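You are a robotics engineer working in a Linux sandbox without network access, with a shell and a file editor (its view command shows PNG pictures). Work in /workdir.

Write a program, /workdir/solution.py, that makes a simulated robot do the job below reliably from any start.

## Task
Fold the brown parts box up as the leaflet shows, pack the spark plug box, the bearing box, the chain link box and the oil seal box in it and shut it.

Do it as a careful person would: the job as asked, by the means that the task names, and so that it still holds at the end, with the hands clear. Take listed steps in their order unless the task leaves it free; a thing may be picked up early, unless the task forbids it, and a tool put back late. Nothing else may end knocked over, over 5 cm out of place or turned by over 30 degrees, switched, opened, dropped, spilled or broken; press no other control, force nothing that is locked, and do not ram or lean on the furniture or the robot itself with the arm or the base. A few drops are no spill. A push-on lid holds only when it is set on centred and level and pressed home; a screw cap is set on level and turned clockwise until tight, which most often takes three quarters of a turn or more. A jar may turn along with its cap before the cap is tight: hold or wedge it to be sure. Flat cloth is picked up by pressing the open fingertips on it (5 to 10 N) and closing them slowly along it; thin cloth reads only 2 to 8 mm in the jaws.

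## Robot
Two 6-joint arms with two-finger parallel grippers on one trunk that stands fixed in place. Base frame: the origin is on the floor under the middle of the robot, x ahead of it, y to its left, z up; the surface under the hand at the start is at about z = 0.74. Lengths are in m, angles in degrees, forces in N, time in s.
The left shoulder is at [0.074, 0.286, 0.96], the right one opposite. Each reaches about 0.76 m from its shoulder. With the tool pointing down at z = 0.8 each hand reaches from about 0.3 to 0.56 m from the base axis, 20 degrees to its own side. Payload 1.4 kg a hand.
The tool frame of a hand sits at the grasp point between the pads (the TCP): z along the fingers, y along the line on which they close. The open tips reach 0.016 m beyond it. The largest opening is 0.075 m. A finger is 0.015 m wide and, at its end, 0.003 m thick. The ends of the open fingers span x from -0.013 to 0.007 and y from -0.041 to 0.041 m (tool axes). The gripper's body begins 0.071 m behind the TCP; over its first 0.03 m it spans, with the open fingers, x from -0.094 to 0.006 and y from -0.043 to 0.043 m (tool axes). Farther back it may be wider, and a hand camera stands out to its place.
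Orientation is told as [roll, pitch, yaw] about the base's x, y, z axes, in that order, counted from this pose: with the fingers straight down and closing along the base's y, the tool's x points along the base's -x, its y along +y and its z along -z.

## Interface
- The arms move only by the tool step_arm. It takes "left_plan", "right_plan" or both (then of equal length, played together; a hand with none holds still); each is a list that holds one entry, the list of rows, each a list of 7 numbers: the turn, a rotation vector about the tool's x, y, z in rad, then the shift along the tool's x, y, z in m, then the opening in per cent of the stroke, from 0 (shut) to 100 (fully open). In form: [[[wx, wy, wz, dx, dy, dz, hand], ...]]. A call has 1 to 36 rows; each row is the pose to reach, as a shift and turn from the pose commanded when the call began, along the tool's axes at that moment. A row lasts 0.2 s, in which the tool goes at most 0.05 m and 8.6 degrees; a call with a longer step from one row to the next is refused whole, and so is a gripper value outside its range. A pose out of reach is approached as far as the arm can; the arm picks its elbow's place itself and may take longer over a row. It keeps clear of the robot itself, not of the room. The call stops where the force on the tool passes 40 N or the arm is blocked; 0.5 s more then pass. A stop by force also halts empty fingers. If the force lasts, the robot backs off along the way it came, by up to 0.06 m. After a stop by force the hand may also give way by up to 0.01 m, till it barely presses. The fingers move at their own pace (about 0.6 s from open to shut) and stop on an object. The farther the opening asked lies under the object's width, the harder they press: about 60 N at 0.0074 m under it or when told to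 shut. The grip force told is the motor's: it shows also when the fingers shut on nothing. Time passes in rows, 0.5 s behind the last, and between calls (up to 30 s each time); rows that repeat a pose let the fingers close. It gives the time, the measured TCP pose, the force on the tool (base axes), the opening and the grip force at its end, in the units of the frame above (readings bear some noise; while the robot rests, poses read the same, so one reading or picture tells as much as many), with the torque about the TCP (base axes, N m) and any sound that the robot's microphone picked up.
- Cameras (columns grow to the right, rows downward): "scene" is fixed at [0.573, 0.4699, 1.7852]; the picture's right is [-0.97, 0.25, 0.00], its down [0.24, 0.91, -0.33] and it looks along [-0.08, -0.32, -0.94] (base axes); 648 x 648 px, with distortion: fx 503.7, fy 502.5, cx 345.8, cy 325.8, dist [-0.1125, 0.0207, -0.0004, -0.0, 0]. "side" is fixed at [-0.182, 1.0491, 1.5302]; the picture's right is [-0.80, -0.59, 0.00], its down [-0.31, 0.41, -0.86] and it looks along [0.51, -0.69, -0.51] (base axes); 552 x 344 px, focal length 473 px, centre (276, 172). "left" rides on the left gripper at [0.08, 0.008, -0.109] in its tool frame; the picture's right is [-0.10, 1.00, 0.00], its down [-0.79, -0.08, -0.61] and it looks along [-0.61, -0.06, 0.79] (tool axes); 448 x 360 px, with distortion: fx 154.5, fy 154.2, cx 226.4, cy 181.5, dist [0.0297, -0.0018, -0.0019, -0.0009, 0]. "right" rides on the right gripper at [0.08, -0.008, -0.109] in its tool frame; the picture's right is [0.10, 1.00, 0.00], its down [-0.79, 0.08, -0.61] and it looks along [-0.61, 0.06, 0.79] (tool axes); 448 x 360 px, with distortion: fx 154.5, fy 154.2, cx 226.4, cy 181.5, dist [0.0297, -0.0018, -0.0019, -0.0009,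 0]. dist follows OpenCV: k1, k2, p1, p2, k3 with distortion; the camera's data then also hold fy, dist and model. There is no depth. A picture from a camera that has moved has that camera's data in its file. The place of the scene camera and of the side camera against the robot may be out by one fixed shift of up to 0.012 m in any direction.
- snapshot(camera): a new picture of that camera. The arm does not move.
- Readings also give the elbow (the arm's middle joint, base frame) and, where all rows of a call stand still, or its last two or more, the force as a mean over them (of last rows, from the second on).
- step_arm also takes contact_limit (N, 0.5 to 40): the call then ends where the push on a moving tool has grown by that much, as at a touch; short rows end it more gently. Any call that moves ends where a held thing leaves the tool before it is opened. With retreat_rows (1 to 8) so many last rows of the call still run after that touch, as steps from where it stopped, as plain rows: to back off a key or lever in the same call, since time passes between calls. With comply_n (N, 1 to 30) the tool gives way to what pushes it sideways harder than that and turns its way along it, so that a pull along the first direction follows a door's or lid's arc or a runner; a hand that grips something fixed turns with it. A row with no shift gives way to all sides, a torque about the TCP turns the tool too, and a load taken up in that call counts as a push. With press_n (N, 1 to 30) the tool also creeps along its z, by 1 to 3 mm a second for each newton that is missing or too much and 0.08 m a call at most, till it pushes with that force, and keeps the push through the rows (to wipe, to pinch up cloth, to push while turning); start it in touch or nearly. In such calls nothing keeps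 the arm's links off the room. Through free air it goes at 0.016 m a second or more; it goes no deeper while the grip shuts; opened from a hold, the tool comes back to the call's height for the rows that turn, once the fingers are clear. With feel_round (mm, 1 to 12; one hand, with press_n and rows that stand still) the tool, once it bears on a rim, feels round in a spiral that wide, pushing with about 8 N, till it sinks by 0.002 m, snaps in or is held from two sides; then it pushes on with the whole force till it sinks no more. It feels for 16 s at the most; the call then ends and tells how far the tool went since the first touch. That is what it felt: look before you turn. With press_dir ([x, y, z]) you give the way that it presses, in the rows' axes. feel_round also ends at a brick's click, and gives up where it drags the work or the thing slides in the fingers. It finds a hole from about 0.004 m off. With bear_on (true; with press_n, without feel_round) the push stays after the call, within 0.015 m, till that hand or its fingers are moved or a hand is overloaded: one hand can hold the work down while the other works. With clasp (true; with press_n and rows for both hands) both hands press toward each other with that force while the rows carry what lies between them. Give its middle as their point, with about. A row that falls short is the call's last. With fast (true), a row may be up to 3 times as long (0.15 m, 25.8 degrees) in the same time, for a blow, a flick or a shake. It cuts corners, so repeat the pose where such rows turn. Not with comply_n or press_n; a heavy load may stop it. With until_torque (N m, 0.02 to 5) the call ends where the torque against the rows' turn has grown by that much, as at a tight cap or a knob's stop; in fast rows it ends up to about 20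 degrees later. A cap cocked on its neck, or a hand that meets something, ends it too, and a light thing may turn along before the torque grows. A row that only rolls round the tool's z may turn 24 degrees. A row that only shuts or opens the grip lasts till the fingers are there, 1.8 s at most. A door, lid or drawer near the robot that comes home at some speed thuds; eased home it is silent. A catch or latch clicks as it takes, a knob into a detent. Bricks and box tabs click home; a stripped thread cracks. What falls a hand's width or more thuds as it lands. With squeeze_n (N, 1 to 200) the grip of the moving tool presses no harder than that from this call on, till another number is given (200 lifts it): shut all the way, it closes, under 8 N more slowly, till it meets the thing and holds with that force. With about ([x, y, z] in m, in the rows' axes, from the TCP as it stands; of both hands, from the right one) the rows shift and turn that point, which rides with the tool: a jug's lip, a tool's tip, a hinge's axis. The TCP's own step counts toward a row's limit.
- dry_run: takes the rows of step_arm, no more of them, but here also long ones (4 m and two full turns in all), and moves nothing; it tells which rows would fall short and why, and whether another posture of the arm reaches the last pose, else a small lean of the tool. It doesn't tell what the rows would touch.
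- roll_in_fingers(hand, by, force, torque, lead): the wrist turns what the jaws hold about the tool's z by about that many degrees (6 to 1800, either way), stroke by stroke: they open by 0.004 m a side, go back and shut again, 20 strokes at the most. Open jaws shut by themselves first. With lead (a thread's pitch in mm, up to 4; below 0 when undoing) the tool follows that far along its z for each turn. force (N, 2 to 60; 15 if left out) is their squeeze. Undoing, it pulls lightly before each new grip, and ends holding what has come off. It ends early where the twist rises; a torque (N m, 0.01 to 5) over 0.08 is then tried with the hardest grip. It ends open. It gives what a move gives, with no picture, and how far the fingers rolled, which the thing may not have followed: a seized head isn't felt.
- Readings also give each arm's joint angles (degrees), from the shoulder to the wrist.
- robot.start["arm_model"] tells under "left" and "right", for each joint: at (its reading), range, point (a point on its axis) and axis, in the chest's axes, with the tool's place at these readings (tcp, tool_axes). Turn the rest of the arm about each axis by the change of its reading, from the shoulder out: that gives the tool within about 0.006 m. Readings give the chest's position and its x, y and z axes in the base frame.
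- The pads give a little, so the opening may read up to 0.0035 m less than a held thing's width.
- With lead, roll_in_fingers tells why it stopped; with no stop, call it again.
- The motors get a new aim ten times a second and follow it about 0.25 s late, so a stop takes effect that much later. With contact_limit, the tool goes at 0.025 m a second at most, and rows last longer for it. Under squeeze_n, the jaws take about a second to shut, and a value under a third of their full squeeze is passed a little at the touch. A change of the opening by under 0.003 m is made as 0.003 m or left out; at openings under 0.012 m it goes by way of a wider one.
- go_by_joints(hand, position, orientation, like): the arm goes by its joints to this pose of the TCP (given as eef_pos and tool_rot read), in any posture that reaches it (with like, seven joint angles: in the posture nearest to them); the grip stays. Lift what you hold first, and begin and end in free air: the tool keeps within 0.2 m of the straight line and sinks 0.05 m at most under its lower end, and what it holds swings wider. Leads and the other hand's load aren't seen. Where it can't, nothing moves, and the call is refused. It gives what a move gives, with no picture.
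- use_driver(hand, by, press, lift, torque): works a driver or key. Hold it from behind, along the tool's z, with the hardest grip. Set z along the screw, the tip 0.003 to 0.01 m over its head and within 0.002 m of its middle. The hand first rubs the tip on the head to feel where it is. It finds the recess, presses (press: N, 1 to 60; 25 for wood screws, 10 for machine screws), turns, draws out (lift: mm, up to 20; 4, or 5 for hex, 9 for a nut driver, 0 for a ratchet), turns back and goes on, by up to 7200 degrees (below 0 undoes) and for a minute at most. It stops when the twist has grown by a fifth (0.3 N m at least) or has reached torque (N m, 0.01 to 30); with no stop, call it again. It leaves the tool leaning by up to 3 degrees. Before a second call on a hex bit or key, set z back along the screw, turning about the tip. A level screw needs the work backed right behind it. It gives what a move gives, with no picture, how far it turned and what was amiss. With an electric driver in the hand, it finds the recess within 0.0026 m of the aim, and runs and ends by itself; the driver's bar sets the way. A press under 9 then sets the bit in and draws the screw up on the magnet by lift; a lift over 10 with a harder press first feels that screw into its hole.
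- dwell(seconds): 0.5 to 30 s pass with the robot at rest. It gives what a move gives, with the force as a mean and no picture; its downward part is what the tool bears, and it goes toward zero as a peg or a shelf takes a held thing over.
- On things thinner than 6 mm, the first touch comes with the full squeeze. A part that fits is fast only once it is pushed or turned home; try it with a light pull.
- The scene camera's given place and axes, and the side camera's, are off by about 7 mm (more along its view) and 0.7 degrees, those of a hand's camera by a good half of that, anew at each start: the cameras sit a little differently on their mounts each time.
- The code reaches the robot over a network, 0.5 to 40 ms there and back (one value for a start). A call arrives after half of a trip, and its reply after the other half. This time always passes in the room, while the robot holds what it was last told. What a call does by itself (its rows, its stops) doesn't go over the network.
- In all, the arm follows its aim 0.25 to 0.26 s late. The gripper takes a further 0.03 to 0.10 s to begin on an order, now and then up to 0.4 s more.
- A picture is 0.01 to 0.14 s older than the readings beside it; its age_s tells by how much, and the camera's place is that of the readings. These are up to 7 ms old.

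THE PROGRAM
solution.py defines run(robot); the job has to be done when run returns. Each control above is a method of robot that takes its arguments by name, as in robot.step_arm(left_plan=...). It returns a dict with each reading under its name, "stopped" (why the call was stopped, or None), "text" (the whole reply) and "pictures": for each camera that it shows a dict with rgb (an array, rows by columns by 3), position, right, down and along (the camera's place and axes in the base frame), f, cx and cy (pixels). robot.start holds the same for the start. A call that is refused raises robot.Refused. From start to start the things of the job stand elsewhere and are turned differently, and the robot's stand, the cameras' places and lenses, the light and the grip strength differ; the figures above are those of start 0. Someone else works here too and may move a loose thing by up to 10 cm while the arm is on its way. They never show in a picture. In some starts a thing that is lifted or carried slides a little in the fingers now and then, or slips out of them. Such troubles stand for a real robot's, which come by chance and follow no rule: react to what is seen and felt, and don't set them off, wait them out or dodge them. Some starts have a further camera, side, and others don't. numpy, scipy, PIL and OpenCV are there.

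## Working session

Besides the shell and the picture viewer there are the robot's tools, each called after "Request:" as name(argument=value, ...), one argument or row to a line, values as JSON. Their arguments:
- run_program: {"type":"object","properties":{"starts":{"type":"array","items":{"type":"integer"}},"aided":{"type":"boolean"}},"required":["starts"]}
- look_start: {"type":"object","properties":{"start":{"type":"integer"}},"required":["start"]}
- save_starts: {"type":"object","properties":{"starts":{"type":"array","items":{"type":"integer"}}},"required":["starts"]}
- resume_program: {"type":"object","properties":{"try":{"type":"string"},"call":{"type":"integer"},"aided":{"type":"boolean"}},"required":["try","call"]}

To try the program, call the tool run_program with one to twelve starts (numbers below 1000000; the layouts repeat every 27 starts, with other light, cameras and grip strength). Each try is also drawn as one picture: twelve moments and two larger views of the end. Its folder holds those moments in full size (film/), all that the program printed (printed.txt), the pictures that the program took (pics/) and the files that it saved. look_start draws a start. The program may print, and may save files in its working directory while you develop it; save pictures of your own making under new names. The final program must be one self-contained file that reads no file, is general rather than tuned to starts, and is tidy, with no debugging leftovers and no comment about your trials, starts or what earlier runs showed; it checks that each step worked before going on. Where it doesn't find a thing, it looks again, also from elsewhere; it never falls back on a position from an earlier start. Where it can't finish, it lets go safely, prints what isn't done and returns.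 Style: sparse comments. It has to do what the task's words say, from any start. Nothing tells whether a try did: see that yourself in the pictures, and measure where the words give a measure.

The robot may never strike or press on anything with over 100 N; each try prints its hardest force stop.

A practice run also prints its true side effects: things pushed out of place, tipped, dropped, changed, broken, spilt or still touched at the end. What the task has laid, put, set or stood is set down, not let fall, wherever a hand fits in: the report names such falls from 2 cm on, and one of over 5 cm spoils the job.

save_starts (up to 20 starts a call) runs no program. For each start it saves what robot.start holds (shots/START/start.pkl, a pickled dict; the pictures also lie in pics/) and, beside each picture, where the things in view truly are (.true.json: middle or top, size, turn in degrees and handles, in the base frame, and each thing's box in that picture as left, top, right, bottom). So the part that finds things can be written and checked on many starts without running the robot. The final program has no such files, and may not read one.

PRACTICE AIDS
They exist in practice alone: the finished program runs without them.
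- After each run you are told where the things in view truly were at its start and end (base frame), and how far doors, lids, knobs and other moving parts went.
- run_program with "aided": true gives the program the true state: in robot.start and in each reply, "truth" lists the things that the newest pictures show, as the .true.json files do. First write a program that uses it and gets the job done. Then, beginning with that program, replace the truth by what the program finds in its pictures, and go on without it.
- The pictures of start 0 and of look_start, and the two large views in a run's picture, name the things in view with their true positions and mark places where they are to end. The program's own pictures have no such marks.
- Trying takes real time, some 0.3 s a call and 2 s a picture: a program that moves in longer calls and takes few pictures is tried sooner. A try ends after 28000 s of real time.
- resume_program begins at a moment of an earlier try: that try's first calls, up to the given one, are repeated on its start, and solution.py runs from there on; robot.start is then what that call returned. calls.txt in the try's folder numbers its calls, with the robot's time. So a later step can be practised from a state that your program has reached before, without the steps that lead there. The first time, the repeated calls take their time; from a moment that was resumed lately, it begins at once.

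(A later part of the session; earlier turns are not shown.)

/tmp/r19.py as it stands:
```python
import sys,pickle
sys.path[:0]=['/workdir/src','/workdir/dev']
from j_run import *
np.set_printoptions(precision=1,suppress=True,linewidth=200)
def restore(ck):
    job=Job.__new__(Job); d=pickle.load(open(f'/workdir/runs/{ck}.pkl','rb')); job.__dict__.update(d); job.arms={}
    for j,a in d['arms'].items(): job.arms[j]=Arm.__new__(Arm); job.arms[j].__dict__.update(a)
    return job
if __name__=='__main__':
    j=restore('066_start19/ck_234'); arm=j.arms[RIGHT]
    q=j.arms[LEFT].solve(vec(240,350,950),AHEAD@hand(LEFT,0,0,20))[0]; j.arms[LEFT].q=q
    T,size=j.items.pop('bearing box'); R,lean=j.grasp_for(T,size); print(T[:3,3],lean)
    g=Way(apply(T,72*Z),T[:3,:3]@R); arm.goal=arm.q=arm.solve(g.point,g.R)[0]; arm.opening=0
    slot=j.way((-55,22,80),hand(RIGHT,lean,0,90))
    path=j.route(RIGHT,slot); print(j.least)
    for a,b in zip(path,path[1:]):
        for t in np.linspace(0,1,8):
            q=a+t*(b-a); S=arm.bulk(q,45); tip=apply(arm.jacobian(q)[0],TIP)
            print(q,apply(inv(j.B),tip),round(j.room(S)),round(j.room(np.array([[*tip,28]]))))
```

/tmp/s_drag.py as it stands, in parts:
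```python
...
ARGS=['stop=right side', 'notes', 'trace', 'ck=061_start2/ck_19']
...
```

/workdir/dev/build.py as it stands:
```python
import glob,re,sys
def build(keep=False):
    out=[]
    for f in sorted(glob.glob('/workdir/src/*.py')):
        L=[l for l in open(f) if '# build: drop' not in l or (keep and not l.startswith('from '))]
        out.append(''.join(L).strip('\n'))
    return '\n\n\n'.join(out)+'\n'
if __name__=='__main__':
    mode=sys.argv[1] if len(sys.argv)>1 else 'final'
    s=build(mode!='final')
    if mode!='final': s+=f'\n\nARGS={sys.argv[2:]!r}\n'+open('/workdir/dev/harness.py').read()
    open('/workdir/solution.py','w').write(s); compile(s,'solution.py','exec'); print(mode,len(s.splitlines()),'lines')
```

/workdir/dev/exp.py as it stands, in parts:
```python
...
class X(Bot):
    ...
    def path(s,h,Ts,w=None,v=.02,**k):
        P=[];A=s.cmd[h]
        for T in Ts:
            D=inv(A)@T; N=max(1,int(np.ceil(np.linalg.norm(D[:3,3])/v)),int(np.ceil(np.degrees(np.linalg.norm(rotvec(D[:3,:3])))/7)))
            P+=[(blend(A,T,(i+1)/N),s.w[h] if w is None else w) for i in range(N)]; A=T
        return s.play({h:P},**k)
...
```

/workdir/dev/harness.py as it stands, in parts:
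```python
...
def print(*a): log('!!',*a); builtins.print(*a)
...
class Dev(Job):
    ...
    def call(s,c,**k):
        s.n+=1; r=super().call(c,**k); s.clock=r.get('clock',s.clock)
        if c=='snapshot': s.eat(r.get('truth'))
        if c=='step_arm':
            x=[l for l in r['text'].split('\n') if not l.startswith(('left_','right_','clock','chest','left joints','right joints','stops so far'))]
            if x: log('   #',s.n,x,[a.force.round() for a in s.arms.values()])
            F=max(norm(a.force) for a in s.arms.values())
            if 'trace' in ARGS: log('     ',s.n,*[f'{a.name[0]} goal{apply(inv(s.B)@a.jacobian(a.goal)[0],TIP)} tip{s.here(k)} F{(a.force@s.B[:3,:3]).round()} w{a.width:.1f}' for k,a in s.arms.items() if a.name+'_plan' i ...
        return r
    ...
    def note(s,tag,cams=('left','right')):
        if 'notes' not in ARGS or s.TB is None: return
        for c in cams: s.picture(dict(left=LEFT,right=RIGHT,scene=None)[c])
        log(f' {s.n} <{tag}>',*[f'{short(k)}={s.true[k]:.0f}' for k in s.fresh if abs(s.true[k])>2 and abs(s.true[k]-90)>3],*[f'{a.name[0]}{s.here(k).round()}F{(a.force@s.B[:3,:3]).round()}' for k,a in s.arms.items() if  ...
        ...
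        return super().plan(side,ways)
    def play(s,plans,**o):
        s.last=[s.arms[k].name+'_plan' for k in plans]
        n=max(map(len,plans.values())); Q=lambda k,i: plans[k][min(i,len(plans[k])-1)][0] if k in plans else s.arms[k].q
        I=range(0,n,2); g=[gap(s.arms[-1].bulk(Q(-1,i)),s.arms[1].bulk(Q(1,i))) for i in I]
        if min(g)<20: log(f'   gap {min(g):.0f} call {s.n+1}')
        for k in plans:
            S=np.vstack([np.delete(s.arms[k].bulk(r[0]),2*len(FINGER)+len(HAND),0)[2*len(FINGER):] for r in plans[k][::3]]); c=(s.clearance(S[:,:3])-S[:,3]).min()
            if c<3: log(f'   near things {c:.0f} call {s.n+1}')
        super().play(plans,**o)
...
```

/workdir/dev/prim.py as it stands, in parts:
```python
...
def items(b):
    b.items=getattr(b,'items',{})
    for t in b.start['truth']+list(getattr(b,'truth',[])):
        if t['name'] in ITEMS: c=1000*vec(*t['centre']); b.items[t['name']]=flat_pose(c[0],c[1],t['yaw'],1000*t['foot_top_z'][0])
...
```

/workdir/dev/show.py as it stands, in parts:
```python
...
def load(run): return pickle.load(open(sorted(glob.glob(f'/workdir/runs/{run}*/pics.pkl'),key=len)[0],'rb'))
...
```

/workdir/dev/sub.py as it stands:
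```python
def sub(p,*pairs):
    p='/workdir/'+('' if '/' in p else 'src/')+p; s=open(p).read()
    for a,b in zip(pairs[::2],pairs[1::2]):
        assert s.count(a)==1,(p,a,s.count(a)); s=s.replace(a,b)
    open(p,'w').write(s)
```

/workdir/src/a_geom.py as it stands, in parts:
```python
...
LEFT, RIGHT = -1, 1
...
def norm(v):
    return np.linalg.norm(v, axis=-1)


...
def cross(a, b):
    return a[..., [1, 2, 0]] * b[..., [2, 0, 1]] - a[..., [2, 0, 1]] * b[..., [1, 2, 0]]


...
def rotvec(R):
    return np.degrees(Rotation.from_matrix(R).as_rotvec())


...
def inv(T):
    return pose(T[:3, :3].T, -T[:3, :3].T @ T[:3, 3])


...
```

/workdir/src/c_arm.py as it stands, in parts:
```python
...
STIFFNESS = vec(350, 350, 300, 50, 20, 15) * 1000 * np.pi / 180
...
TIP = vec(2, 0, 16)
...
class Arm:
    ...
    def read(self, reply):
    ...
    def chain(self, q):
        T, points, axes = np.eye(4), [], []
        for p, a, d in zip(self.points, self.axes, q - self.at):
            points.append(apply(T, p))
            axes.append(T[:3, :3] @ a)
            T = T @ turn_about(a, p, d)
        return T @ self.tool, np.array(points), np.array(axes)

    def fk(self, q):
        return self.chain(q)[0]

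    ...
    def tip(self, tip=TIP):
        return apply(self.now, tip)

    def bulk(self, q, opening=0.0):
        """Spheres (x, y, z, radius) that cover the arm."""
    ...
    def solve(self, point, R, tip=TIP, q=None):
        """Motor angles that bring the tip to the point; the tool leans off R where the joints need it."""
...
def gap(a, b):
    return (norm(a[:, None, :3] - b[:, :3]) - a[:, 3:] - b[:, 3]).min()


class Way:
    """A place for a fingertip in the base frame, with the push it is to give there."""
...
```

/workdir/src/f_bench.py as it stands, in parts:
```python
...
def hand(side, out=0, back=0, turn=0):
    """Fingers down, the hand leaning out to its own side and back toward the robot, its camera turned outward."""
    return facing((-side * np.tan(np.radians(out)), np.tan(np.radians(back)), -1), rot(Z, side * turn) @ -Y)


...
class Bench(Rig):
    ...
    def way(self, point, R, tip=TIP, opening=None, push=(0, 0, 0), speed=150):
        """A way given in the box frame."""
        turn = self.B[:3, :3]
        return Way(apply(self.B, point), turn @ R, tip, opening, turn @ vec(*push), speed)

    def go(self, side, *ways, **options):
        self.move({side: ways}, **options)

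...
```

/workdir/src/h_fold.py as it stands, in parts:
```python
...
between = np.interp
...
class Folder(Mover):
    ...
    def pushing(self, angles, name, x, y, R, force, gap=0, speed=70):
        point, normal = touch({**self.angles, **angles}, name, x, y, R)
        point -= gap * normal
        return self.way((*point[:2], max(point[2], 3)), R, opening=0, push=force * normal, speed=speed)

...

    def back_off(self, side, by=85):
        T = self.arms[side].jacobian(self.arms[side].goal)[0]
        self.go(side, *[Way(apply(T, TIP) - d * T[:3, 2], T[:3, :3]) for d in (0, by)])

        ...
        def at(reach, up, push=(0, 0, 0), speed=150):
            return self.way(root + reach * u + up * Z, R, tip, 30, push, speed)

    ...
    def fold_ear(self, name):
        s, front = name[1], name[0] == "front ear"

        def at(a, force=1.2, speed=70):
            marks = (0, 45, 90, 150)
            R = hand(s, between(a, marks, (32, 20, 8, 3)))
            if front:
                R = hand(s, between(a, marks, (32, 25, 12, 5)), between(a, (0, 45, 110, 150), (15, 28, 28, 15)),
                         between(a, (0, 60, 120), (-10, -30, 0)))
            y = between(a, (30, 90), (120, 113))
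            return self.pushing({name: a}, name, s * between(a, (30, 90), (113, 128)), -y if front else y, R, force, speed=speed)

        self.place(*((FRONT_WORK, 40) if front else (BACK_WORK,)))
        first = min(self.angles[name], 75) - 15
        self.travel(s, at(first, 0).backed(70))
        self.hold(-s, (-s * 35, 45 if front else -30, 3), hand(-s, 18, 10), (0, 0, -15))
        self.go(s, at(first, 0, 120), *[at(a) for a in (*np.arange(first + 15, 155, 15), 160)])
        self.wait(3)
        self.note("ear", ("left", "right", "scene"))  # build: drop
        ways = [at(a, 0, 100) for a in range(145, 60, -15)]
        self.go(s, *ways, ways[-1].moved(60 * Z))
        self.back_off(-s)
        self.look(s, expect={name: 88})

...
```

View /tmp/m.png

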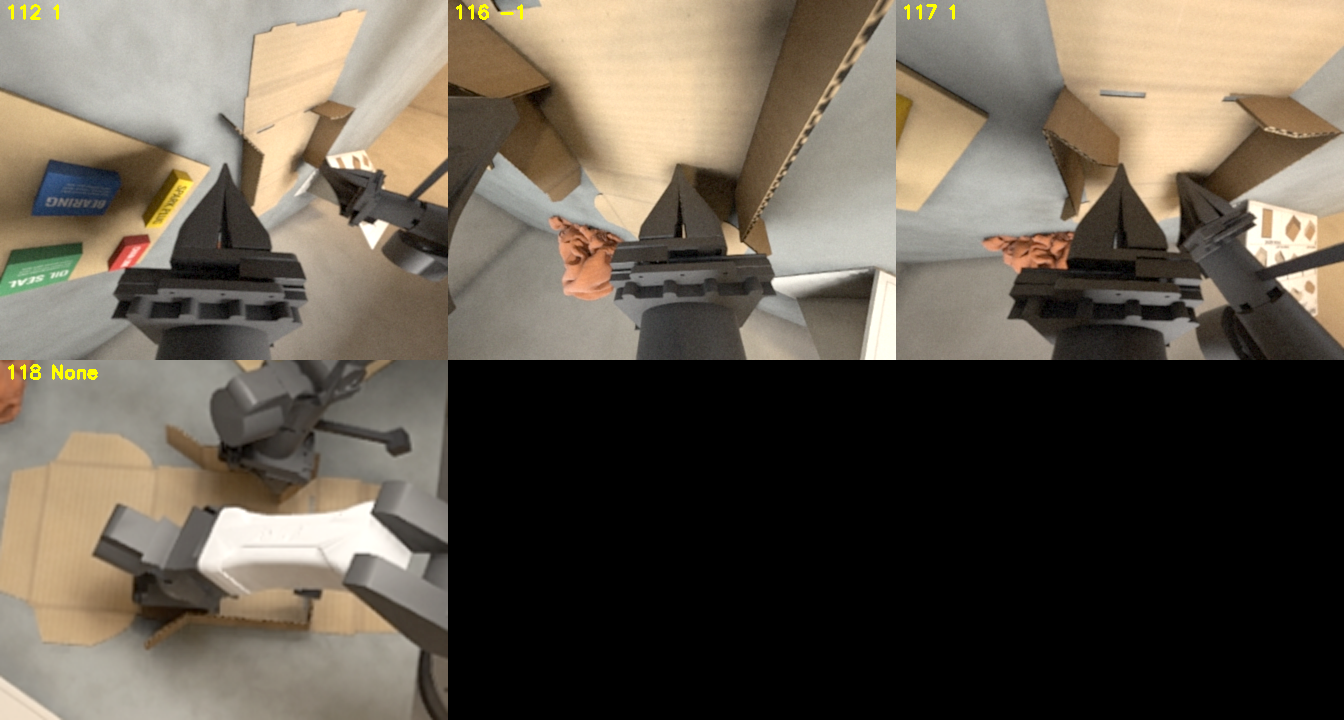

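```bash
cd /workdir && python - <<'E'
s=open('dev/harness.py').read()
s=s.replace("w{a.width:.1f}'","w{a.width:.1f} dq{a.q-a.goal} aim{a.aim-a.goal}'")
s=s.replace("    def play(s,plans,**o):\n","""    def go(s,side,*ways,**o):
        fn=[a[6:] for a in ARGS if a.startswith('split=')]
        if fn and sys._getframe(1).f_code.co_name in fn and len(ways)>3:
            for w in ways: super().go(side,w,**o); s.note('leg',('right' if side>0 else 'left',))
        else: super().go(side,*ways,**o)
    def play(s,plans,**o):
""")
open('dev/harness.py','w').write(s)
E
python dev/build.py dev notes trace ck=067_start4/ck_108 steps=1 once split=fold_ear
```

```text
dev 1849 lines
```

Request:
resume_program(
  try="067_start4",
  call=108,
  aided=true,
)

```text
start 4: the program ran to its end; ended at 231 s after 58 calls; force stops 0; side effects: none; picture: runs/069_start4/film.png
truly, at the start (base frame, m): brown parts box middle [0.429, 0.095, 0.741], turned -72.0 degrees; spark plug box middle [0.447, -0.147, 0.76], turned -132.0 degrees; brown parts box inside top [0.431, 0.096, 0.743], turned -72.0 degrees; bearing box middle [0.389, -0.21, 0.758], turned -132.0 degrees; chain link box middle [0.532, -0.225, 0.758], turned -132.0 degrees; oil seal box middle [0.475, -0.288, 0.757], turned -132.0 degrees; brown parts box inner wall middle [0.282, 0.048, 0.741], turned to -0.0 degrees (shut 90.0, open 0.0); brown parts box wall top middle [0.309, 0.057, 0.741], turned to -0.0 degrees (shut 90.0, open 0.0); brown parts box front wall middle [0.336, 0.066, 0.741], turned to -0.0 degrees (shut 90.0, open 0.0); order board middle [0.459, -0.219, 0.744], turned -132.0 degrees; brown parts box right front ear middle [0.373, -0.051, 0.741], turned to -0.0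 degrees (shut 90.0, open 0.0); brown parts box left front ear middle [0.299, 0.182, 0.741], turned to -0.0 degrees (shut 90.0, open 0.0); brown parts box right side middle [0.466, -0.021, 0.741], turned to 0.0 degrees (shut 90.0, open 0.0); brown parts box left side middle [0.392, 0.212, 0.741], turned to 0.0 degrees (shut 90.0, open 0.0); brown parts box back wall middle [0.522, 0.125, 0.741], turned to -0.0 degrees (shut 90.0, open 0.0); brown parts box right back ear middle [0.558, 0.008, 0.741], turned to 0.0 degrees (shut 90.0, open 0.0)
truly, at the end (base frame, m): brown parts box middle [0.458, 0.091, 0.742], turned -85.0 degrees; spark plug box middle [0.447, -0.147, 0.76], turned -132.0 degrees; brown parts box inside top [0.46, 0.091, 0.743], turned -85.0 degrees; bearing box middle [0.389, -0.21, 0.758], turned -132.0 degrees; chain link box middle [0.532, -0.225, 0.758], turned -132.0 degrees; oil seal box middle [0.475, -0.288, 0.757], turned -132.0 degrees; brown parts box left side middle [0.449, 0.191, 0.767], turned to 82.5 degrees (shut 90.0, open 0.0); brown parts box right front ear middle [0.392, 0.014, 0.771], turned to 80.2 degrees (shut 90.0, open 0.0); brown parts box left back ear middle [0.537, 0.217, 0.764], turned to -39.8 degrees (shut 90.0, open 0.0); brown parts box left front ear middle [0.383, 0.155, 0.771], turned to 88.3 degrees (shut 90.0, open 0.0); brown parts box front wall middle [0.361, 0.082, 0.742], turned to 0.0 degrees (shut 90.0, open 0.0); brown parts box wall top middle [0.332, 0.08, 0.742], turned to -0.0 degrees (shut 90.0, open 0.0); brown parts box inner wall middle [0.304, 0.077, 0.742], turned to -0.0 degrees (shut 90.0, open 0.0); brown parts box back wall middle [0.555, 0.1, 0.742], turned to 0.0 degrees (shut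 90.0, open 0.0); brown parts box right side middle [0.467, -0.008, 0.767], turned to 82.2 degrees (shut 90.0, open 0.0); brown parts box left lid wing middle [0.639, 0.22, 0.742], turned to 0.0 degrees (shut 90.0, open 0.0)
truly, parts that move: brown parts box inner wall turns from 90 (shut) to 0 (open) degrees: -0 at the start, -0 to -0 on the way, -0 at the end; brown parts box wall top turns from 90 (shut) to 0 (open) degrees: -0 at the start, -0 to -0 on the way, -0 at the end; brown parts box front wall turns from 90 (shut) to 0 (open) degrees: -0 at the start, -0 to -0 on the way, 0 at the end; brown parts box right front ear turns from 90 (shut) to 0 (open) degrees: -0 at the start, -38.3 to 140 on the way, 80.2 at the end; brown parts box left front ear turns from 90 (shut) to 0 (open) degrees: -0 at the start, -0 to 88.3 on the way, 88.3 at the end; brown parts box right side turns from 90 (shut) to 0 (open) degrees: 0 at the start, 0 to 86.5 on the way, 82.2 at the end; brown parts box left side turns from 90 (shut) to 0 (open) degrees: 0 at the start, 0 to 82.5 on the way, 82.5 at the end; brown parts box back wall turns from 90 (shut) to 0 (open) degrees: -0 at the start, -0 to -0 on the way, 0 at the end
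```

```bash
cd /workdir && dev/ll | grep -v ' l goal' | sed -n '10,36p' | sed 's/ l\[.*//; s/w0.0//'
```

```text
 119 <leg> Lbe=-40 Rfe=-19 Ls=82 Rs=86
      120 r goal[ 111.8 -118.2   17.3] tip[ 110.6 -119.    17.9] F[-1.  6. -5.]  dq[ 0.1  0.  -0.1  0.1 -0.4  0. ] aim[ 0.2 -0.3  0.1 -0.7  0.1  0.8]
 121 <leg> Lbe=-40 Rfe=-4 Ls=82 Rs=86
      122 r goal[  97.2 -120.1   18. ] tip[  96.9 -121.8   18.2] F[-1.  4. -4.]  dq[-0.1  0.   0.3 -0.3 -0.8 -0.3] aim[ 0.1 -0.3  0.1 -0.8  0.2  0.8]
 123 <leg> Lbe=-40 Rfe=9 Ls=82 Rs=86
      124 r goal[  82.9 -118.1   18.6] tip[  82.8 -121.    19.6] F[-1.  4. -3.]  dq[-0.1 -0.3  0.3  0.  -0.8 -0.6] aim[ 0.1 -0.3  0.  -0.8  0.3  0.8]
 125 <leg> Lbe=-40 Rfe=23 Ls=82 Rs=86
      126 r goal[  71.1 -112.4   20.2] tip[  72.1 -115.4   19.8] F[-2.  5. -4.]  dq[-0.1 -0.1  0.   0.7 -0.5 -0.6] aim[ 0.1 -0.3  0.  -0.9  0.5  0.8]
 127 <leg> Rfe=37 Lbe=-40 Ls=82 Rs=86
      128 r goal[  62.5 -103.5   24.3] tip[  63.5 -106.7   23.4] F[ 1. -1. -4.]  dq[-0.1 -0.1  0.3  0.2 -0.7 -0.7] aim[ 0.1 -0.3 -0.2 -0.3  0.6  0.8]
 129 <leg> Rfe=49 Lbe=-40 Ls=82 Rs=86
      130 r goal[ 57.3 -94.6  28.3] tip[ 54.7 -92.9  31.6] F[ 3. -4.  2.]  dq[-0.1 -0.3  0.2 -0.9 -0.6 -0.1] aim[ 0.1  0.2 -0.2  0.3  0.8  0.7]
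 131 <leg> Rfe=68 Lbe=-40 Ls=82 Rs=84
      132 r goal[ 54.5 -86.9  32.2] tip[ 52.7 -85.4  34.3] F[ 4. -5.  2.]  dq[-0.1 -0.1 -0.1 -0.3 -0.3  0.5] aim[ 0.   0.2 -0.2  0.3  0.9 -0.5]
 133 <leg> Rfe=76 Lbe=-40 Ls=82 Rs=84
      134 r goal[ 52.4 -75.9  35. ] tip[ 51.3 -73.9  36.6] F[ 5. -5.  1.]  dq[-0.1 -0.1  0.  -0.3 -0.1  0.8] aim[ 0.   0.2 -0.2  0.4  1.  -0.6]
 135 <leg> Lbe=-40 Ls=82 Rs=84
      136 r goal[ 51.9 -64.2  35. ] tip[ 52.4 -62.4  35.9] F[ 5. -5.  1.]  dq[-0.1  0.  -0.3  0.3  0.4  0.7] aim[-0.   0.3 -0.2  0.4  1.1 -0.7]
 137 <leg> Lbe=-40 Rfe=101 Ls=82 Rs=85
      138 r goal[ 54.1 -53.   34.9] tip[ 51.  -47.6  37. ] F[ 3. -5.  3.]  dq[-0.1 -0.1  0.2 -1.5  0.   0.6] aim[-0.2  0.3 -0.1  0.5  0.  -0.7]
 139 <leg> Rfe=112 Lbe=-40 Ls=82 Rs=83
      140 r goal[ 60.7 -41.1  34.6] tip[ 57.2 -32.9  36.3] F[ 2. -6.  1.]  dq[-0.1 -0.1  0.2 -2.2  0.4  0.3] aim[-0.2  0.3 -0.1  0.6  0.  -0.8]
 141 <leg> Lbe=-40 Rfe=124 Ls=82 Rs=82
      142 r goal[ 70.5 -31.7  34.2] tip[ 65.2 -23.7  35.9] F[ 3. -6.  1.]  dq[-0.  -0.4  0.7 -2.7  0.1  0.4] aim[-0.2  0.3 -0.1  0.6  0.  -0.8]
 143 <leg> Lbe=-40 Rfe=136 Rbe=-38 Ls=82 Rs=82
      144 r goal[ 75.  -28.8  34. ] tip[ 68.2 -21.4  36. ] F[-0. -1.  2.]  dq[ 0.  -0.3  0.4 -2.5 -0.4  0.4] aim[-0.2  0.3  0.   0.5  0.  -0.8]
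 145 <leg> Lbe=-40 Rfe=140 Rbe=-38 Ls=82 Rs=82
```

```bash
cd /workdir && cat > /tmp/v7.py <<'E'
import sys; sys.path[:0]=['/tmp']
from r19 import *
j=restore('067_start4/ck_108'); a=j.arms[RIGHT]; l=j.arms[LEFT]; print(a.low,a.high)
w=j.way((-35,45,3),hand(LEFT,18,10)); ql=l.solve(w.point,w.R)[0]; print(ql)
s=1;q=None
for ang in (60,80,95,110,125,140,160):
    marks=(0,45,90,150); R=hand(s, between(ang, marks, (32, 25, 12, 5)), between(ang, (0, 45, 110, 150), (15, 28, 28, 15)), between(ang, (0, 60, 120), (-10, -30, 0)))
    w=j.pushing({('front ear',1):ang},('front ear',1),between(ang,(30,90),(113,128)),-between(ang,(30,90),(120,113)),R,1.2)
    q,m,e=a.solve(w.point,w.R,TIP,q); print(ang,q,round(m),round(e),round(gap(a.bulk(q),l.bulk(ql))))
E
python /tmp/v7.py; sed -n '140,146p' runs/069_start4/calls.txt | cut -c1-400
```

```text
[-144.  -84.    6.  -84.    6. -114.] [169. 114. 160.  84. 174. 114.]
[13.6 53.4 80.9 32.5 77.  24.8]
60 [ 41.2  33.  119.9  -3.7  88.9  66. ] 0 0 120
80 [ 43.5  34.2 111.9   5.9  94.5  57.5] 0 0 102
95 [ 44.5  36.5 105.   12.3  97.6  49.8] 0 0 89
110 [44.7 39.1 99.2 16.4 99.  41.3] 0 0 81
125 [43.3 43.9 88.6 26.8 96.7 34.5] 0 0 70
140 [41.1 48.9 78.2 36.8 94.4 32.4] 0 0 61
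160 [38.6 52.5 71.1 43.4 92.8 29.9] 0 0 69
140 216.7 s step_arm
141 216.7 s snapshot
142 217.5 s step_arm
143 217.5 s snapshot
144 218.3 s step_arm
145 218.3 s snapshot
146 221.8 s dwell
```

```bash
cd /workdir && python - <<'E'
s=open('dev/harness.py').read()
s=s.replace("        if c=='step_arm':\n","        if c=='step_arm':\n            with open('joints.pkl','ab') as f: pickle.dump((s.n,s.step,sys._getframe(2).f_code.co_name,{j:(a.q,a.goal,a.aim,a.drag,a.push,a.force,a.reading) for j,a in s.arms.items() if a.name+'_plan' in k}),f)\n")
open('dev/harness.py','w').write(s)
E
cat > /tmp/v8.py <<'E'
import pickle,glob,numpy as np
np.set_printoptions(precision=1,suppress=True,linewidth=200)
for s in (2,4,6,7,11):
    print('start',s)
    for f in sorted(glob.glob(f'/workdir/runs/067_start{s}/ck_*.pkl'),key=lambda f:int(f.split('_')[-1][:-4]))[2:9]:
        d=pickle.load(open(f,'rb')); print('  ',*[f"{a['q']-a['aim']} {np.sign(a['drag']).astype(int)}" for a in d['arms'].values()],sep=' | ')
E
python /tmp/v8.py
```

```text
start 2
   | [ 0.1  0.4  0.2 -0.8 -0.6  0.4] [-1 -1  1  1  1 -1] | [ 0.5  0.3 -0.3 -0.7 -0.6  2.3] [-1 -1  1  1  1 -1]
   | [-0.2  0.1  0.9 -1.8  0.6  0.6] [-1 -1 -1  1 -1 -1] | [-0.   0.4 -0.  -0.2  0.4  0.3] [-1 -1 -1  1 -1 -1]
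   | [-0.1  0.2  0.7 -0.7  0.5  0.5] [-1 -1 -1  1 -1 -1] | [-0.1  1.  -1.7  0.   0.4  0.5] [-1 -1  1  1 -1 -1]
   | [ 0.  -0.   0.7 -1.   0.7 -0.5] [-1 -1 -1  1 -1  1] | [ 0.  -0.1  0.9 -0.2  0.6  0.6] [-1 -1  1  1 -1 -1]
   | [-0.   0.3  0.3 -1.4  0.5  0.6] [-1 -1 -1  1 -1 -1] | [ 0.2  0.5 -0.1 -0.4  0.7 -0.4] [-1 -1 -1  1 -1  1]
   | [ 0.3 -0.  -0.1 -0.1 -0.4 -0.3] [-1 -1  1  1  1  1] | [ 0.1  0.1 -0.6  0.9 -0.4 -0.5] [-1 -1  1 -1  1  1]
   | [ 0.2  0.2 -0.  -0.1 -0.4 -0.4] [-1 -1  1  1  1  1] | [ 0.1  0.  -0.6  1.1 -0.5 -0.4] [-1 -1  1 -1  1  1]
start 4
   | [ 0.   0.1 -0.1 -0.2 -0.5  0.5] [-1 -1  1  1  1 -1] | [ 0.1  0.5 -0.3 -0.6 -0.6  1.1] [-1 -1  1  1  1 -1]
   | [ 0.2  0.3 -0.2 -1.5  0.7  0.8] [-1 -1  1  1 -1 -1] | [-0.1  0.2  0.4 -0.2  0.4  0.5] [-1 -1 -1  1 -1 -1]
   | [-0.   0.2  0.4 -0.5  0.5  0.3] [-1 -1 -1  1 -1 -1] | [ 0.1  0.5 -0.3 -0.9  0.7  0.7] [-1 -1  1  1 -1 -1]
   | [-0.  -0.   0.1 -0.1  0.5 -0.4] [-1 -1 -1  1 -1  1] | [-0.   0.1  0.2 -0.3  0.5  0.5] [-1 -1  1  1 -1 -1]
   | [ 0.3  0.5 -0.3 -1.3  0.9  0.7] [-1 -1  1  1 -1 -1] | [ 0.1  0.2  0.2 -0.4 -0.1 -0.4] [-1 -1 -1  1 -1  1]
   | [ 0.2  0.5 -0.3 -1.4  0.8  0.7] [-1 -1  1  1 -1 -1] | [-0.1  0.2  0.3 -0.6 -0.2 -0.5] [-1 -1 -1  1 -1  1]
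   | [ 0.1  0.6 -0.4 -1.2  0.6  0.6] [-1 -1  1  1 -1 -1] | [-0.1  0.1  0.5 -0.7 -0.2 -0.6] [-1 -1 -1  1 -1  1]
start 6
   | [ 0.1  0.1 -0.  -0.4 -0.4  0.7] [-1 -1  1  1  1 -1] | [-0.  -0.1  0.2 -0.4 -0.5  0.7] [-1 -1  1  1  1 -1]
   | [ 0.1  0.2  0.1 -1.5  0.4  0.8] [-1 -1  1  1 -1 -1] | [ 0.1  0.3  0.3 -0.5  0.6  0.7] [-1 -1 -1  1 -1 -1]
   | [ 0.2  0.2  0.1 -0.2  0.5  0.3] [-1 -1 -1  1 -1 -1] | [ 0.1 -0.1  0.8 -1.6  0.6  0.8] [-1 -1  1  1 -1 -1]
   | [ 0.  -0.   0.3 -0.6  0.4 -0.4] [-1 -1 -1  1 -1  1] | [ 0.   0.4  0.3 -0.6  0.4  0.6] [-1 -1  1  1 -1 -1]
   | [-0.   0.4  0.1 -1.4  0.4  0.6] [-1 -1 -1  1 -1 -1] | [ 0.   0.3  0.2 -0.6  0.2 -0.3] [-1 -1 -1  1 -1  1]
   | [ 0.   0.   0.  -0.3 -0.3 -0.4] [-1 -1  1  1  1  1] | [ 0.4  0.1 -0.3  0.6 -0.2 -0.4] [-1 -1  1 -1  1  1]
   | [ 0.1  0.2  0.  -0.4 -0.2 -0.7] [-1 -1  1  1  1  1] | [-0.1  0.3 -0.4  0.7 -0.3 -0.7] [-1 -1  1 -1  1  1]
start 7
   | [ 0.1  0.2  0.1 -0.5 -0.3  0.5] [-1 -1  1  1  1 -1] | [ 0.2  0.3 -0.4 -0.1 -0.6  1. ] [-1 -1  1  1  1 -1]
   | [-0.2  0.3  0.2 -1.2  0.6  0.5] [-1 -1 -1  1 -1 -1] | [ 0.1  0.3  0.2 -0.2  0.6  0.4] [-1 -1  1  1 -1 -1]
   | [ 0.1  0.8 -0.1 -0.7 -0.2 -0.3] [-1 -1  1  1  1  1] | [ 0.1 -0.1  0.1  0.6 -0.4 -0.6] [-1 -1  1 -1  1  1]
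   | [ 0.2  0.4 -0.2 -0.1  0.6  0.5] [-1 -1 -1  1 -1 -1] | [ 0.1  0.   0.6 -1.3  0.6  0.5] [-1 -1  1  1 -1 -1]
   | [-0.3  0.3  0.1 -0.5  0.2 -0.6] [-1 -1 -1  1 -1  1] | [ 0.1  0.6 -0.8  0.1  0.5  0.6] [-1 -1  1  1 -1 -1]
   | [ 0.1 -0.   0.9 -1.7  0.5  0.5] [-1 -1 -1  1 -1 -1] | [-0.1  0.3  0.3 -0.7  0.2 -0.6] [-1 -1 -1  1 -1  1]
   | [ 0.1  0.2  0.  -0.4 -0.6 -0.3] [-1 -1  1  1  1  1] | [-0.   0.3 -0.2  0.5 -0.4 -0.6] [-1 -1  1 -1  1  1]
start 11
   | [ 0.1 -0.1  0.4 -0.7 -0.3  0.6] [-1 -1  1  1  1 -1] | [-0.  -0.3  0.2 -0.6 -1.   1.3] [-1 -1  1  1  1 -1]
   | [ 0.5  0.1  0.2 -1.5  1.   1.1] [-1 -1  1  1 -1 -1] | [ 0.2  0.3  0.1 -0.4  0.5  0.6] [-1 -1 -1  1 -1 -1]
   | [ 0.3 -0.1  0.6 -0.5  0.8  0.3] [-1 -1 -1  1 -1 -1] | [ 0.   0.4 -0.4 -1.1  0.6  0.8] [-1 -1  1  1 -1 -1]
   | [ 0.3 -0.1  0.5 -0.8  0.5 -0.3] [-1 -1 -1  1 -1  1] | [-0.   0.3  0.1 -1.2  0.6  0.5] [-1 -1  1  1 -1 -1]
   | [ 0.2  0.3  0.3 -1.5  0.8  0.7] [-1 -1  1  1 -1 -1] | [ 0.2  0.1  0.2 -0.6  0.4 -0.1] [-1 -1 -1  1 -1  1]
   | [ 0.1  0.2 -0.1 -0.9  0.8  0.8] [-1 -1 -1  1 -1 -1] | [-0.1  0.2  0.2 -0.4 -0.4 -0.3] [-1 -1 -1  1  1  1]
   | [ 0.3 -0.2  0.6 -0.6 -0.4  0.8] [-1 -1  1  1  1 -1] | [ 0.3  0.1  0.3 -1.6 -0.5  0.6] [-1 -1 -1  1  1 -1]
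```

```bash
cd /workdir && sed -i 's/(a.q,a.goal,a.aim,a.drag,a.push,a.force,a.reading)/(a.q,a.goal,a.aim,a.drag,a.push,a.force,a.reading,a.torque,r["text"])/' dev/harness.py && PYTHONPATH=dev python - <<'E'
from sub import sub
sub('h_fold.py','''        self.go(s, at(first, 0, 120), *[at(a) for a in (*np.arange(first + 15, 155, 15), 160)])
''','''        self.steer(s, [at(first, 0, 120), *map(at, np.arange(first + 15, 110, 15))], *[[at(a)] for a in (115, 130, 145, 160, 160)])
''','''    def back_off(self, side, by=85):''','''    def steer(self, side, *legs):
        """Moves along legs of ways, each shifted to make up for how far the tip had strayed."""
        shift = np.zeros(3)
        for ways in legs:
            self.go(side, *[Way(way.point + shift, way.R, way.tip, way.opening, way.push, way.speed) for way in ways])
            shift += 0.7 * (ways[-1].point - self.arms[side].tip(ways[-1].tip))
            shift *= min(1, 14 / norm(shift))

    def back_off(self, side, by=85):''')
E
python dev/build.py dev notes trace ck=067_start4/ck_108 steps=1 once
```

```text
dev 1858 lines
```

Request:
resume_program(
  try="067_start4",
  call=108,
  aided=true,
)

```text
start 4: the program ran to its end; ended at 221 s after 19 calls; force stops 0; side effects: none; picture: runs/070_start4/film.png
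truly, at the start (base frame, m): brown parts box middle [0.429, 0.095, 0.741], turned -72.0 degrees; spark plug box middle [0.447, -0.147, 0.76], turned -132.0 degrees; brown parts box inside top [0.431, 0.096, 0.743], turned -72.0 degrees; bearing box middle [0.389, -0.21, 0.758], turned -132.0 degrees; chain link box middle [0.532, -0.225, 0.758], turned -132.0 degrees; oil seal box middle [0.475, -0.288, 0.757], turned -132.0 degrees; brown parts box inner wall middle [0.282, 0.048, 0.741], turned to -0.0 degrees (shut 90.0, open 0.0); brown parts box wall top middle [0.309, 0.057, 0.741], turned to -0.0 degrees (shut 90.0, open 0.0); brown parts box front wall middle [0.336, 0.066, 0.741], turned to -0.0 degrees (shut 90.0, open 0.0); order board middle [0.459, -0.219, 0.744], turned -132.0 degrees; brown parts box right front ear middle [0.373, -0.051, 0.741], turned to -0.0 degrees (shut 90.0, open 0.0); brown parts box left front ear middle [0.299, 0.182, 0.741], turned to -0.0 degrees (shut 90.0, open 0.0); brown parts box right side middle [0.466, -0.021, 0.741], turned to 0.0 degrees (shut 90.0, open 0.0); brown parts box left side middle [0.392, 0.212, 0.741], turned to 0.0 degrees (shut 90.0, open 0.0); brown parts box back wall middle [0.522, 0.125, 0.741], turned to -0.0 degrees (shut 90.0, open 0.0); brown parts box right back ear middle [0.558, 0.008, 0.741], turned to 0.0 degrees (shut 90.0, open 0.0)
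truly, at the end (base frame, m): brown parts box middle [0.458, 0.092, 0.742], turned -85.0 degrees; spark plug box middle [0.447, -0.147, 0.76], turned -132.0 degrees; brown parts box inside top [0.46, 0.092, 0.743], turned -85.0 degrees; bearing box middle [0.389, -0.21, 0.758], turned -132.0 degrees; chain link box middle [0.532, -0.225, 0.758], turned -132.0 degrees; oil seal box middle [0.475, -0.288, 0.757], turned -132.0 degrees; brown parts box left side middle [0.449, 0.191, 0.767], turned to 82.5 degrees (shut 90.0, open 0.0); brown parts box right front ear middle [0.394, 0.014, 0.771], turned to 83.8 degrees (shut 90.0, open 0.0); brown parts box left back ear middle [0.537, 0.218, 0.764], turned to -39.8 degrees (shut 90.0, open 0.0); brown parts box left front ear middle [0.383, 0.156, 0.771], turned to 88.3 degrees (shut 90.0, open 0.0); brown parts box front wall middle [0.361, 0.082, 0.742], turned to 0.0 degrees (shut 90.0, open 0.0); brown parts box wall top middle [0.332, 0.08, 0.742], turned to -0.0 degrees (shut 90.0, open 0.0); brown parts box inner wall middle [0.304, 0.077, 0.742], turned to -0.0 degrees (shut 90.0, open 0.0); brown parts box back wall middle [0.555, 0.101, 0.742], turned to 0.0 degrees (shut 90.0, open 0.0); brown parts box right side middle [0.467, -0.008, 0.767], turned to 82.3 degrees (shut 90.0, open 0.0); brown parts box left lid wing middle [0.639, 0.22, 0.742], turned to 0.0 degrees (shut 90.0, open 0.0)
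truly, parts that move: brown parts box inner wall turns from 90 (shut) to 0 (open) degrees: -0 at the start, -0 to -0 on the way, -0 at the end; brown parts box wall top turns from 90 (shut) to 0 (open) degrees: -0 at the start, -0 to -0 on the way, -0 at the end; brown parts box front wall turns from 90 (shut) to 0 (open) degrees: -0 at the start, -0 to -0 on the way, 0 at the end; brown parts box right front ear turns from 90 (shut) to 0 (open) degrees: -0 at the start, -38.3 to 145.8 on the way, 83.8 at the end; brown parts box left front ear turns from 90 (shut) to 0 (open) degrees: -0 at the start, -0 to 88.3 on the way, 88.3 at the end; brown parts box right side turns from 90 (shut) to 0 (open) degrees: 0 at the start, 0 to 86.5 on the way, 82.3 at the end; brown parts box left side turns from 90 (shut) to 0 (open) degrees: 0 at the start, 0 to 82.5 on the way, 82.5 at the end; brown parts box back wall turns from 90 (shut) to 0 (open) degrees: -0 at the start, -0 to -0 on the way, 0 at the end
```

```bash
cd /workdir && dev/ll | grep -v ' l goal' | sed -n '5,16p' | sed 's/ l\[.*//; s/w0.0//'; cat > /tmp/v9.py <<'E'
import sys; sys.path[:0]=['/tmp']
from r19 import *
j=restore('067_start4/ck_108'); a=j.arms[RIGHT]; f=open('/workdir/runs/070_start4/joints.pkl','rb')
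try:
  while 1:
    n,st,fn,d=pickle.load(f)
    if 1 in d:
        q,g,aim,dr,pu,F,T,tq,tx=d[1]; D=inv(a.fk(q))@T; _,P,A=a.chain(q); tau=(np.cross(T[:3,3]-P,F)*A).sum(1)+A@tq
        print(n,'q-aim',q-aim,'tau',tau/1000,'K*',(q-aim)*STIFFNESS/1000,'fk err',D[:3,3],rotvec(D[:3,:3]))
except EOFError: pass
E
python /tmp/v9.py
```

```text
      114 r goal[ 51.9 -64.2  35. ] tip[ 51.4 -63.1  36.1] F[ 4. -6.  2.]  dq[-0.2 -0.3  0.4 -0.6 -0.2  0.8] aim[-0.   0.3 -0.2  0.4  1.1 -0.7]
      115 r goal[ 52.6 -60.8  34.2] tip[ 52.3 -59.1  35.9] F[ 4. -6.  2.]  dq[-0.1 -0.2  0.1 -0.3 -0.   0.3] aim[-0.2  0.3 -0.2  0.5 -0.  -0.7]
      116 r goal[ 56.1 -50.1  33.4] tip[ 53.6 -45.7  35.6] F[ 3. -6.  2.]  dq[-0.1 -0.3  0.5 -1.5  0.1  0.4] aim[-0.2  0.3 -0.1  0.5  0.  -0.7]
      117 r goal[ 65.9 -40.8  32.4] tip[ 62.6 -33.5  34.8] F[ 4. -5.  3.]  dq[-0.  -0.4  0.6 -2.2  0.4  0.2] aim[-0.2  0.3 -0.1  0.6  0.  -0.8]
      118 r goal[ 77.8 -35.   31.8] tip[ 75.7 -31.1  33.7] F[ 3. -7.  2.]  dq[ 0.  -0.4  0.5 -1.4  0.1 -0.1] aim[-0.2  0.3 -0.1  0.7  0.  -0.8]
      119 r goal[ 77.4 -33.4  32. ] tip[ 77.6 -31.8  33. ] F[ 5. -9.  2.]  dq[-0.1 -0.2  0.1 -0.3 -0.1 -0.2] aim[-0.2  0.3 -0.1  0.7  0.  -0.8]
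 123 <ear> Ls=82 Lbe=-40 Rbe=-38 Rfe=146 Rs=82
      124 r goal[ 56.2 -92.   89.8] tip[ 53.5 -87.2  93.2] F[ 0. -1. -4.]  dq[-0.2 -0.1  0.1 -1.5 -0.2 -0.1] aim[-0.1 -0.3 -0.1  0.6 -0.6  0.6]
 127 fold_ear box(463,92,-85) err(1,5,0.5) Ls=85/82 Lfe=88/88 Lbe=-36/-40 Rs=86/82 Rfe=86/84 Rbe=-39 m 88 54 [-5  4  2]
127 t=221 cpu=2 LOCK THE FRONT WALL
109 q-aim [-0.   0.6 -0.6  1.3  0.5  0.2] tau [-0.5  0.1 -1.5 -1.   0.4  0.1] K* [-0.2  3.4 -3.3  1.1  0.2  0.1] fk err [-0.  -0.1 -0. ] [-0.   0.  -0.1]
114 q-aim [-0.2 -0.5  0.6 -1.  -1.3  1.4] tau [ 0.2  0.3  2.1  1.4 -0.2 -0.1] K* [-1.  -3.1  3.  -0.9 -0.5  0.4] fk err [-0.3  0.3 -0.2] [-0.1 -0.1  0. ]
115 q-aim [ 0.  -0.5  0.3 -0.8  0.   0.9] tau [ 0.   0.3  2.   1.4  0.  -0.1] K* [ 0.3 -2.9  1.4 -0.7  0.   0.2] fk err [ 0.1 -0.3  0.1] [0. 0. 0.]
116 q-aim [ 0.1 -0.6  0.6 -2.   0.1  1.1] tau [ 0.5  0.4  2.   1.5 -0.1 -0. ] K* [ 0.7 -3.7  3.1 -1.8  0.   0.3] fk err [ 0.4 -0.7  0.3] [ 0.1  0.  -0.1]
117 q-aim [ 0.1 -0.7  0.7 -2.8  0.4  1. ] tau [-0.  -0.3  1.3  1.4 -0.  -0.1] K* [ 0.8 -4.3  3.8 -2.5  0.1  0.3] fk err [ 0.  -0.1 -0.1] [ 0. -0.  0.]
118 q-aim [ 0.2 -0.7  0.6 -2.   0.1  0.7] tau [ 0.7  0.5  2.2  1.9 -0.2 -0.1] K* [ 1.1 -4.3  3.2 -1.8  0.   0.2] fk err [ 0.1 -0.4  0. ] [ 0.1 -0.   0.1]
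119 q-aim [ 0.  -0.5  0.2 -1.  -0.1  0.6] tau [ 0.4  0.5  2.6  2.3 -0.1 -0.2] K* [ 0.2 -2.8  1.1 -0.9 -0.   0.2] fk err [ 0.6 -0.1  0.1] [ 0.  0. -0.]
124 q-aim [-0.1  0.2  0.3 -2.1  0.4 -0.7] tau [ 0.1  1.4  1.2  0.4  0.1 -0.1] K* [-0.5  1.   1.4 -1.9  0.1 -0.2] fk err [ 0.3 -0.3  0. ] [ 0.   0.1 -0. ]
```

```bash
cd /workdir && cat > solution.py <<'E'
import numpy as np
def run(robot):
    def sh(t,r): open('log.txt','a').write(f"{t} {r['right_joint angles']} {r['right_eef_pos']} {r['right_tool_rot']} {r['right_force']}\n")
    sh('start',robot.start)
    for k in range(2): sh('still',robot.step_arm(right_plan=[[[0,0,0,0,0,0,0]]*3]))
    for k in range(2): sh('wiggle',robot.step_arm(right_plan=[[[0,0,0,0,0,-.002,0],[0,0,0,0,0,0,0]]]))
    sh('wiggle8',robot.step_arm(right_plan=[[[0,0,0,0,0,-.008,0],[0,0,0,0,0,0,0]]]))
    for k in range(2): sh('turn',robot.step_arm(right_plan=[[[0,.02,0,0,0,0,0],[0,-.02,0,0,0,0,0],[0,0,0,0,0,0,0]]]))
E
grep -n '^11[2-6] ' runs/067_start4/calls.txt
```

```text
112:112 201.2 s snapshot
113:113 203.8 s step_arm
114:114 210.0 s step_arm
115:115 213.6 s dwell
116:116 216.6 s step_arm
```

Request:
resume_program(
  try="067_start4",
  call=114,
)

```text
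start 4: the program ran to its end; ended at 217 s after 7 calls; force stops 0; side effects: pk box is still touched; pk box right front ear is still touched; picture: runs/071_start4/film.png
truly, at the start (base frame, m): brown parts box middle [0.429, 0.095, 0.741], turned -72.0 degrees; spark plug box middle [0.447, -0.147, 0.76], turned -132.0 degrees; brown parts box inside top [0.431, 0.096, 0.743], turned -72.0 degrees; bearing box middle [0.389, -0.21, 0.758], turned -132.0 degrees; chain link box middle [0.532, -0.225, 0.758], turned -132.0 degrees; oil seal box middle [0.475, -0.288, 0.757], turned -132.0 degrees; brown parts box inner wall middle [0.282, 0.048, 0.741], turned to -0.0 degrees (shut 90.0, open 0.0); brown parts box wall top middle [0.309, 0.057, 0.741], turned to -0.0 degrees (shut 90.0, open 0.0); brown parts box front wall middle [0.336, 0.066, 0.741], turned to -0.0 degrees (shut 90.0, open 0.0); order board middle [0.459, -0.219, 0.744], turned -132.0 degrees; brown parts box right front ear middle [0.373, -0.051, 0.741], turned to -0.0 degrees (shut 90.0, open 0.0); brown parts box left front ear middle [0.299, 0.182, 0.741], turned to -0.0 degrees (shut 90.0, open 0.0); brown parts box right side middle [0.466, -0.021, 0.741], turned to 0.0 degrees (shut 90.0, open 0.0); brown parts box left side middle [0.392, 0.212, 0.741], turned to 0.0 degrees (shut 90.0, open 0.0); brown parts box back wall middle [0.522, 0.125, 0.741], turned to -0.0 degrees (shut 90.0, open 0.0); brown parts box right back ear middle [0.558, 0.008, 0.741], turned to 0.0 degrees (shut 90.0, open 0.0)
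truly, at the end (base frame, m): brown parts box middle [0.458, 0.091, 0.741], turned -85.0 degrees; spark plug box middle [0.447, -0.147, 0.76], turned -132.0 degrees; brown parts box inside top [0.459, 0.091, 0.743], turned -85.0 degrees; bearing box middle [0.389, -0.21, 0.758], turned -132.0 degrees; chain link box middle [0.532, -0.225, 0.758], turned -132.0 degrees; oil seal box middle [0.475, -0.288, 0.757], turned -132.0 degrees; brown parts box right front ear middle [0.417, 0.007, 0.77], turned to 135.9 degrees (shut 90.0, open 0.0); brown parts box right side middle [0.466, -0.009, 0.767], turned to 81.8 degrees (shut 90.0, open 0.0); brown parts box left side middle [0.449, 0.19, 0.767], turned to 82.5 degrees (shut 90.0, open 0.0); brown parts box back wall middle [0.554, 0.099, 0.741], turned to 0.0 degrees (shut 90.0, open 0.0); brown parts box left back ear middle [0.537, 0.216, 0.764], turned to -39.8 degrees (shut 90.0, open 0.0); brown parts box front wall middle [0.361, 0.082, 0.742], turned to 0.0 degrees (shut 90.0, open 0.0); brown parts box left front ear middle [0.383, 0.155, 0.771], turned to 88.3 degrees (shut 90.0, open 0.0); brown parts box wall top middle [0.332, 0.08, 0.742], turned to -0.0 degrees (shut 90.0, open 0.0); brown parts box right back ear middle [0.559, -0.018, 0.764], turned to -35.5 degrees (shut 90.0, open 0.0); brown parts box inner wall middle [0.304, 0.077, 0.742], turned to -0.0 degrees (shut 90.0, open 0.0)
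truly, parts that move: brown parts box inner wall turns from 90 (shut) to 0 (open) degrees: -0 at the start, -0 to -0 on the way, -0 at the end; brown parts box wall top turns from 90 (shut) to 0 (open) degrees: -0 at the start, -0 to -0 on the way, -0 at the end; brown parts box front wall turns from 90 (shut) to 0 (open) degrees: -0 at the start, -0 to -0 on the way, 0 at the end; brown parts box right front ear turns from 90 (shut) to 0 (open) degrees: -0 at the start, -38.3 to 135.9 on the way, 135.9 at the end; brown parts box left front ear turns from 90 (shut) to 0 (open) degrees: -0 at the start, -0 to 88.3 on the way, 88.3 at the end; brown parts box right side turns from 90 (shut) to 0 (open) degrees: 0 at the start, 0 to 86.5 on the way, 81.8 at the end; brown parts box left side turns from 90 (shut) to 0 (open) degrees: 0 at the start, 0 to 82.5 on the way, 82.5 at the end; brown parts box back wall turns from 90 (shut) to 0 (open) degrees: -0 at the start, -0 to -0 on the way, 0 at the end
```

```bash
cd /workdir && dev/ll
```

```text
== 071_start4
start [38.6, 52.2, 0.0, 71.4, 39.7, 92.3, 30.4] [0.4403, 0.0229, 0.7945] [6.7, -15.5, 6.9] [-6.2, -1.8, 1.7]
still [38.6, 52.2, 0.0, 71.4, 39.8, 92.3, 30.2] [0.4401, 0.0228, 0.7945] [6.7, -15.5, 7.1] [-5.8, -1.3, 0.3]
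still [38.6, 52.2, 0.0, 71.4, 39.8, 92.3, 30.2] [0.44, 0.0228, 0.7945] [6.6, -15.5, 7.1] [-5.2, -1.6, 0.3]
wiggle [38.5, 52.2, 0.0, 71.4, 39.8, 92.3, 30.2] [0.4401, 0.0226, 0.7946] [6.6, -15.5, 7.1] [-2.2, 0.8, 0.8]
wiggle [38.5, 52.2, 0.0, 71.3, 39.8, 92.3, 30.2] [0.4402, 0.0225, 0.7944] [6.6, -15.4, 7.1] [-5.9, -3.2, 1.2]
wiggle8 [38.5, 52.2, 0.0, 71.3, 39.9, 92.3, 30.1] [0.4401, 0.0226, 0.7946] [6.6, -15.4, 7.1] [0.7, 2.6, 2.1]
turn [38.5, 52.3, 0.0, 71.3, 39.8, 92.1, 30.1] [0.4402, 0.0225, 0.7942] [6.7, -15.4, 7.2] [-3.7, -2.6, 0.3]
turn [38.4, 52.3, 0.0, 71.5, 39.8, 92.2, 30.0] [0.4396, 0.0217, 0.7931] [6.6, -15.2, 7.2] [-3.2, -2.0, -0.4]
```

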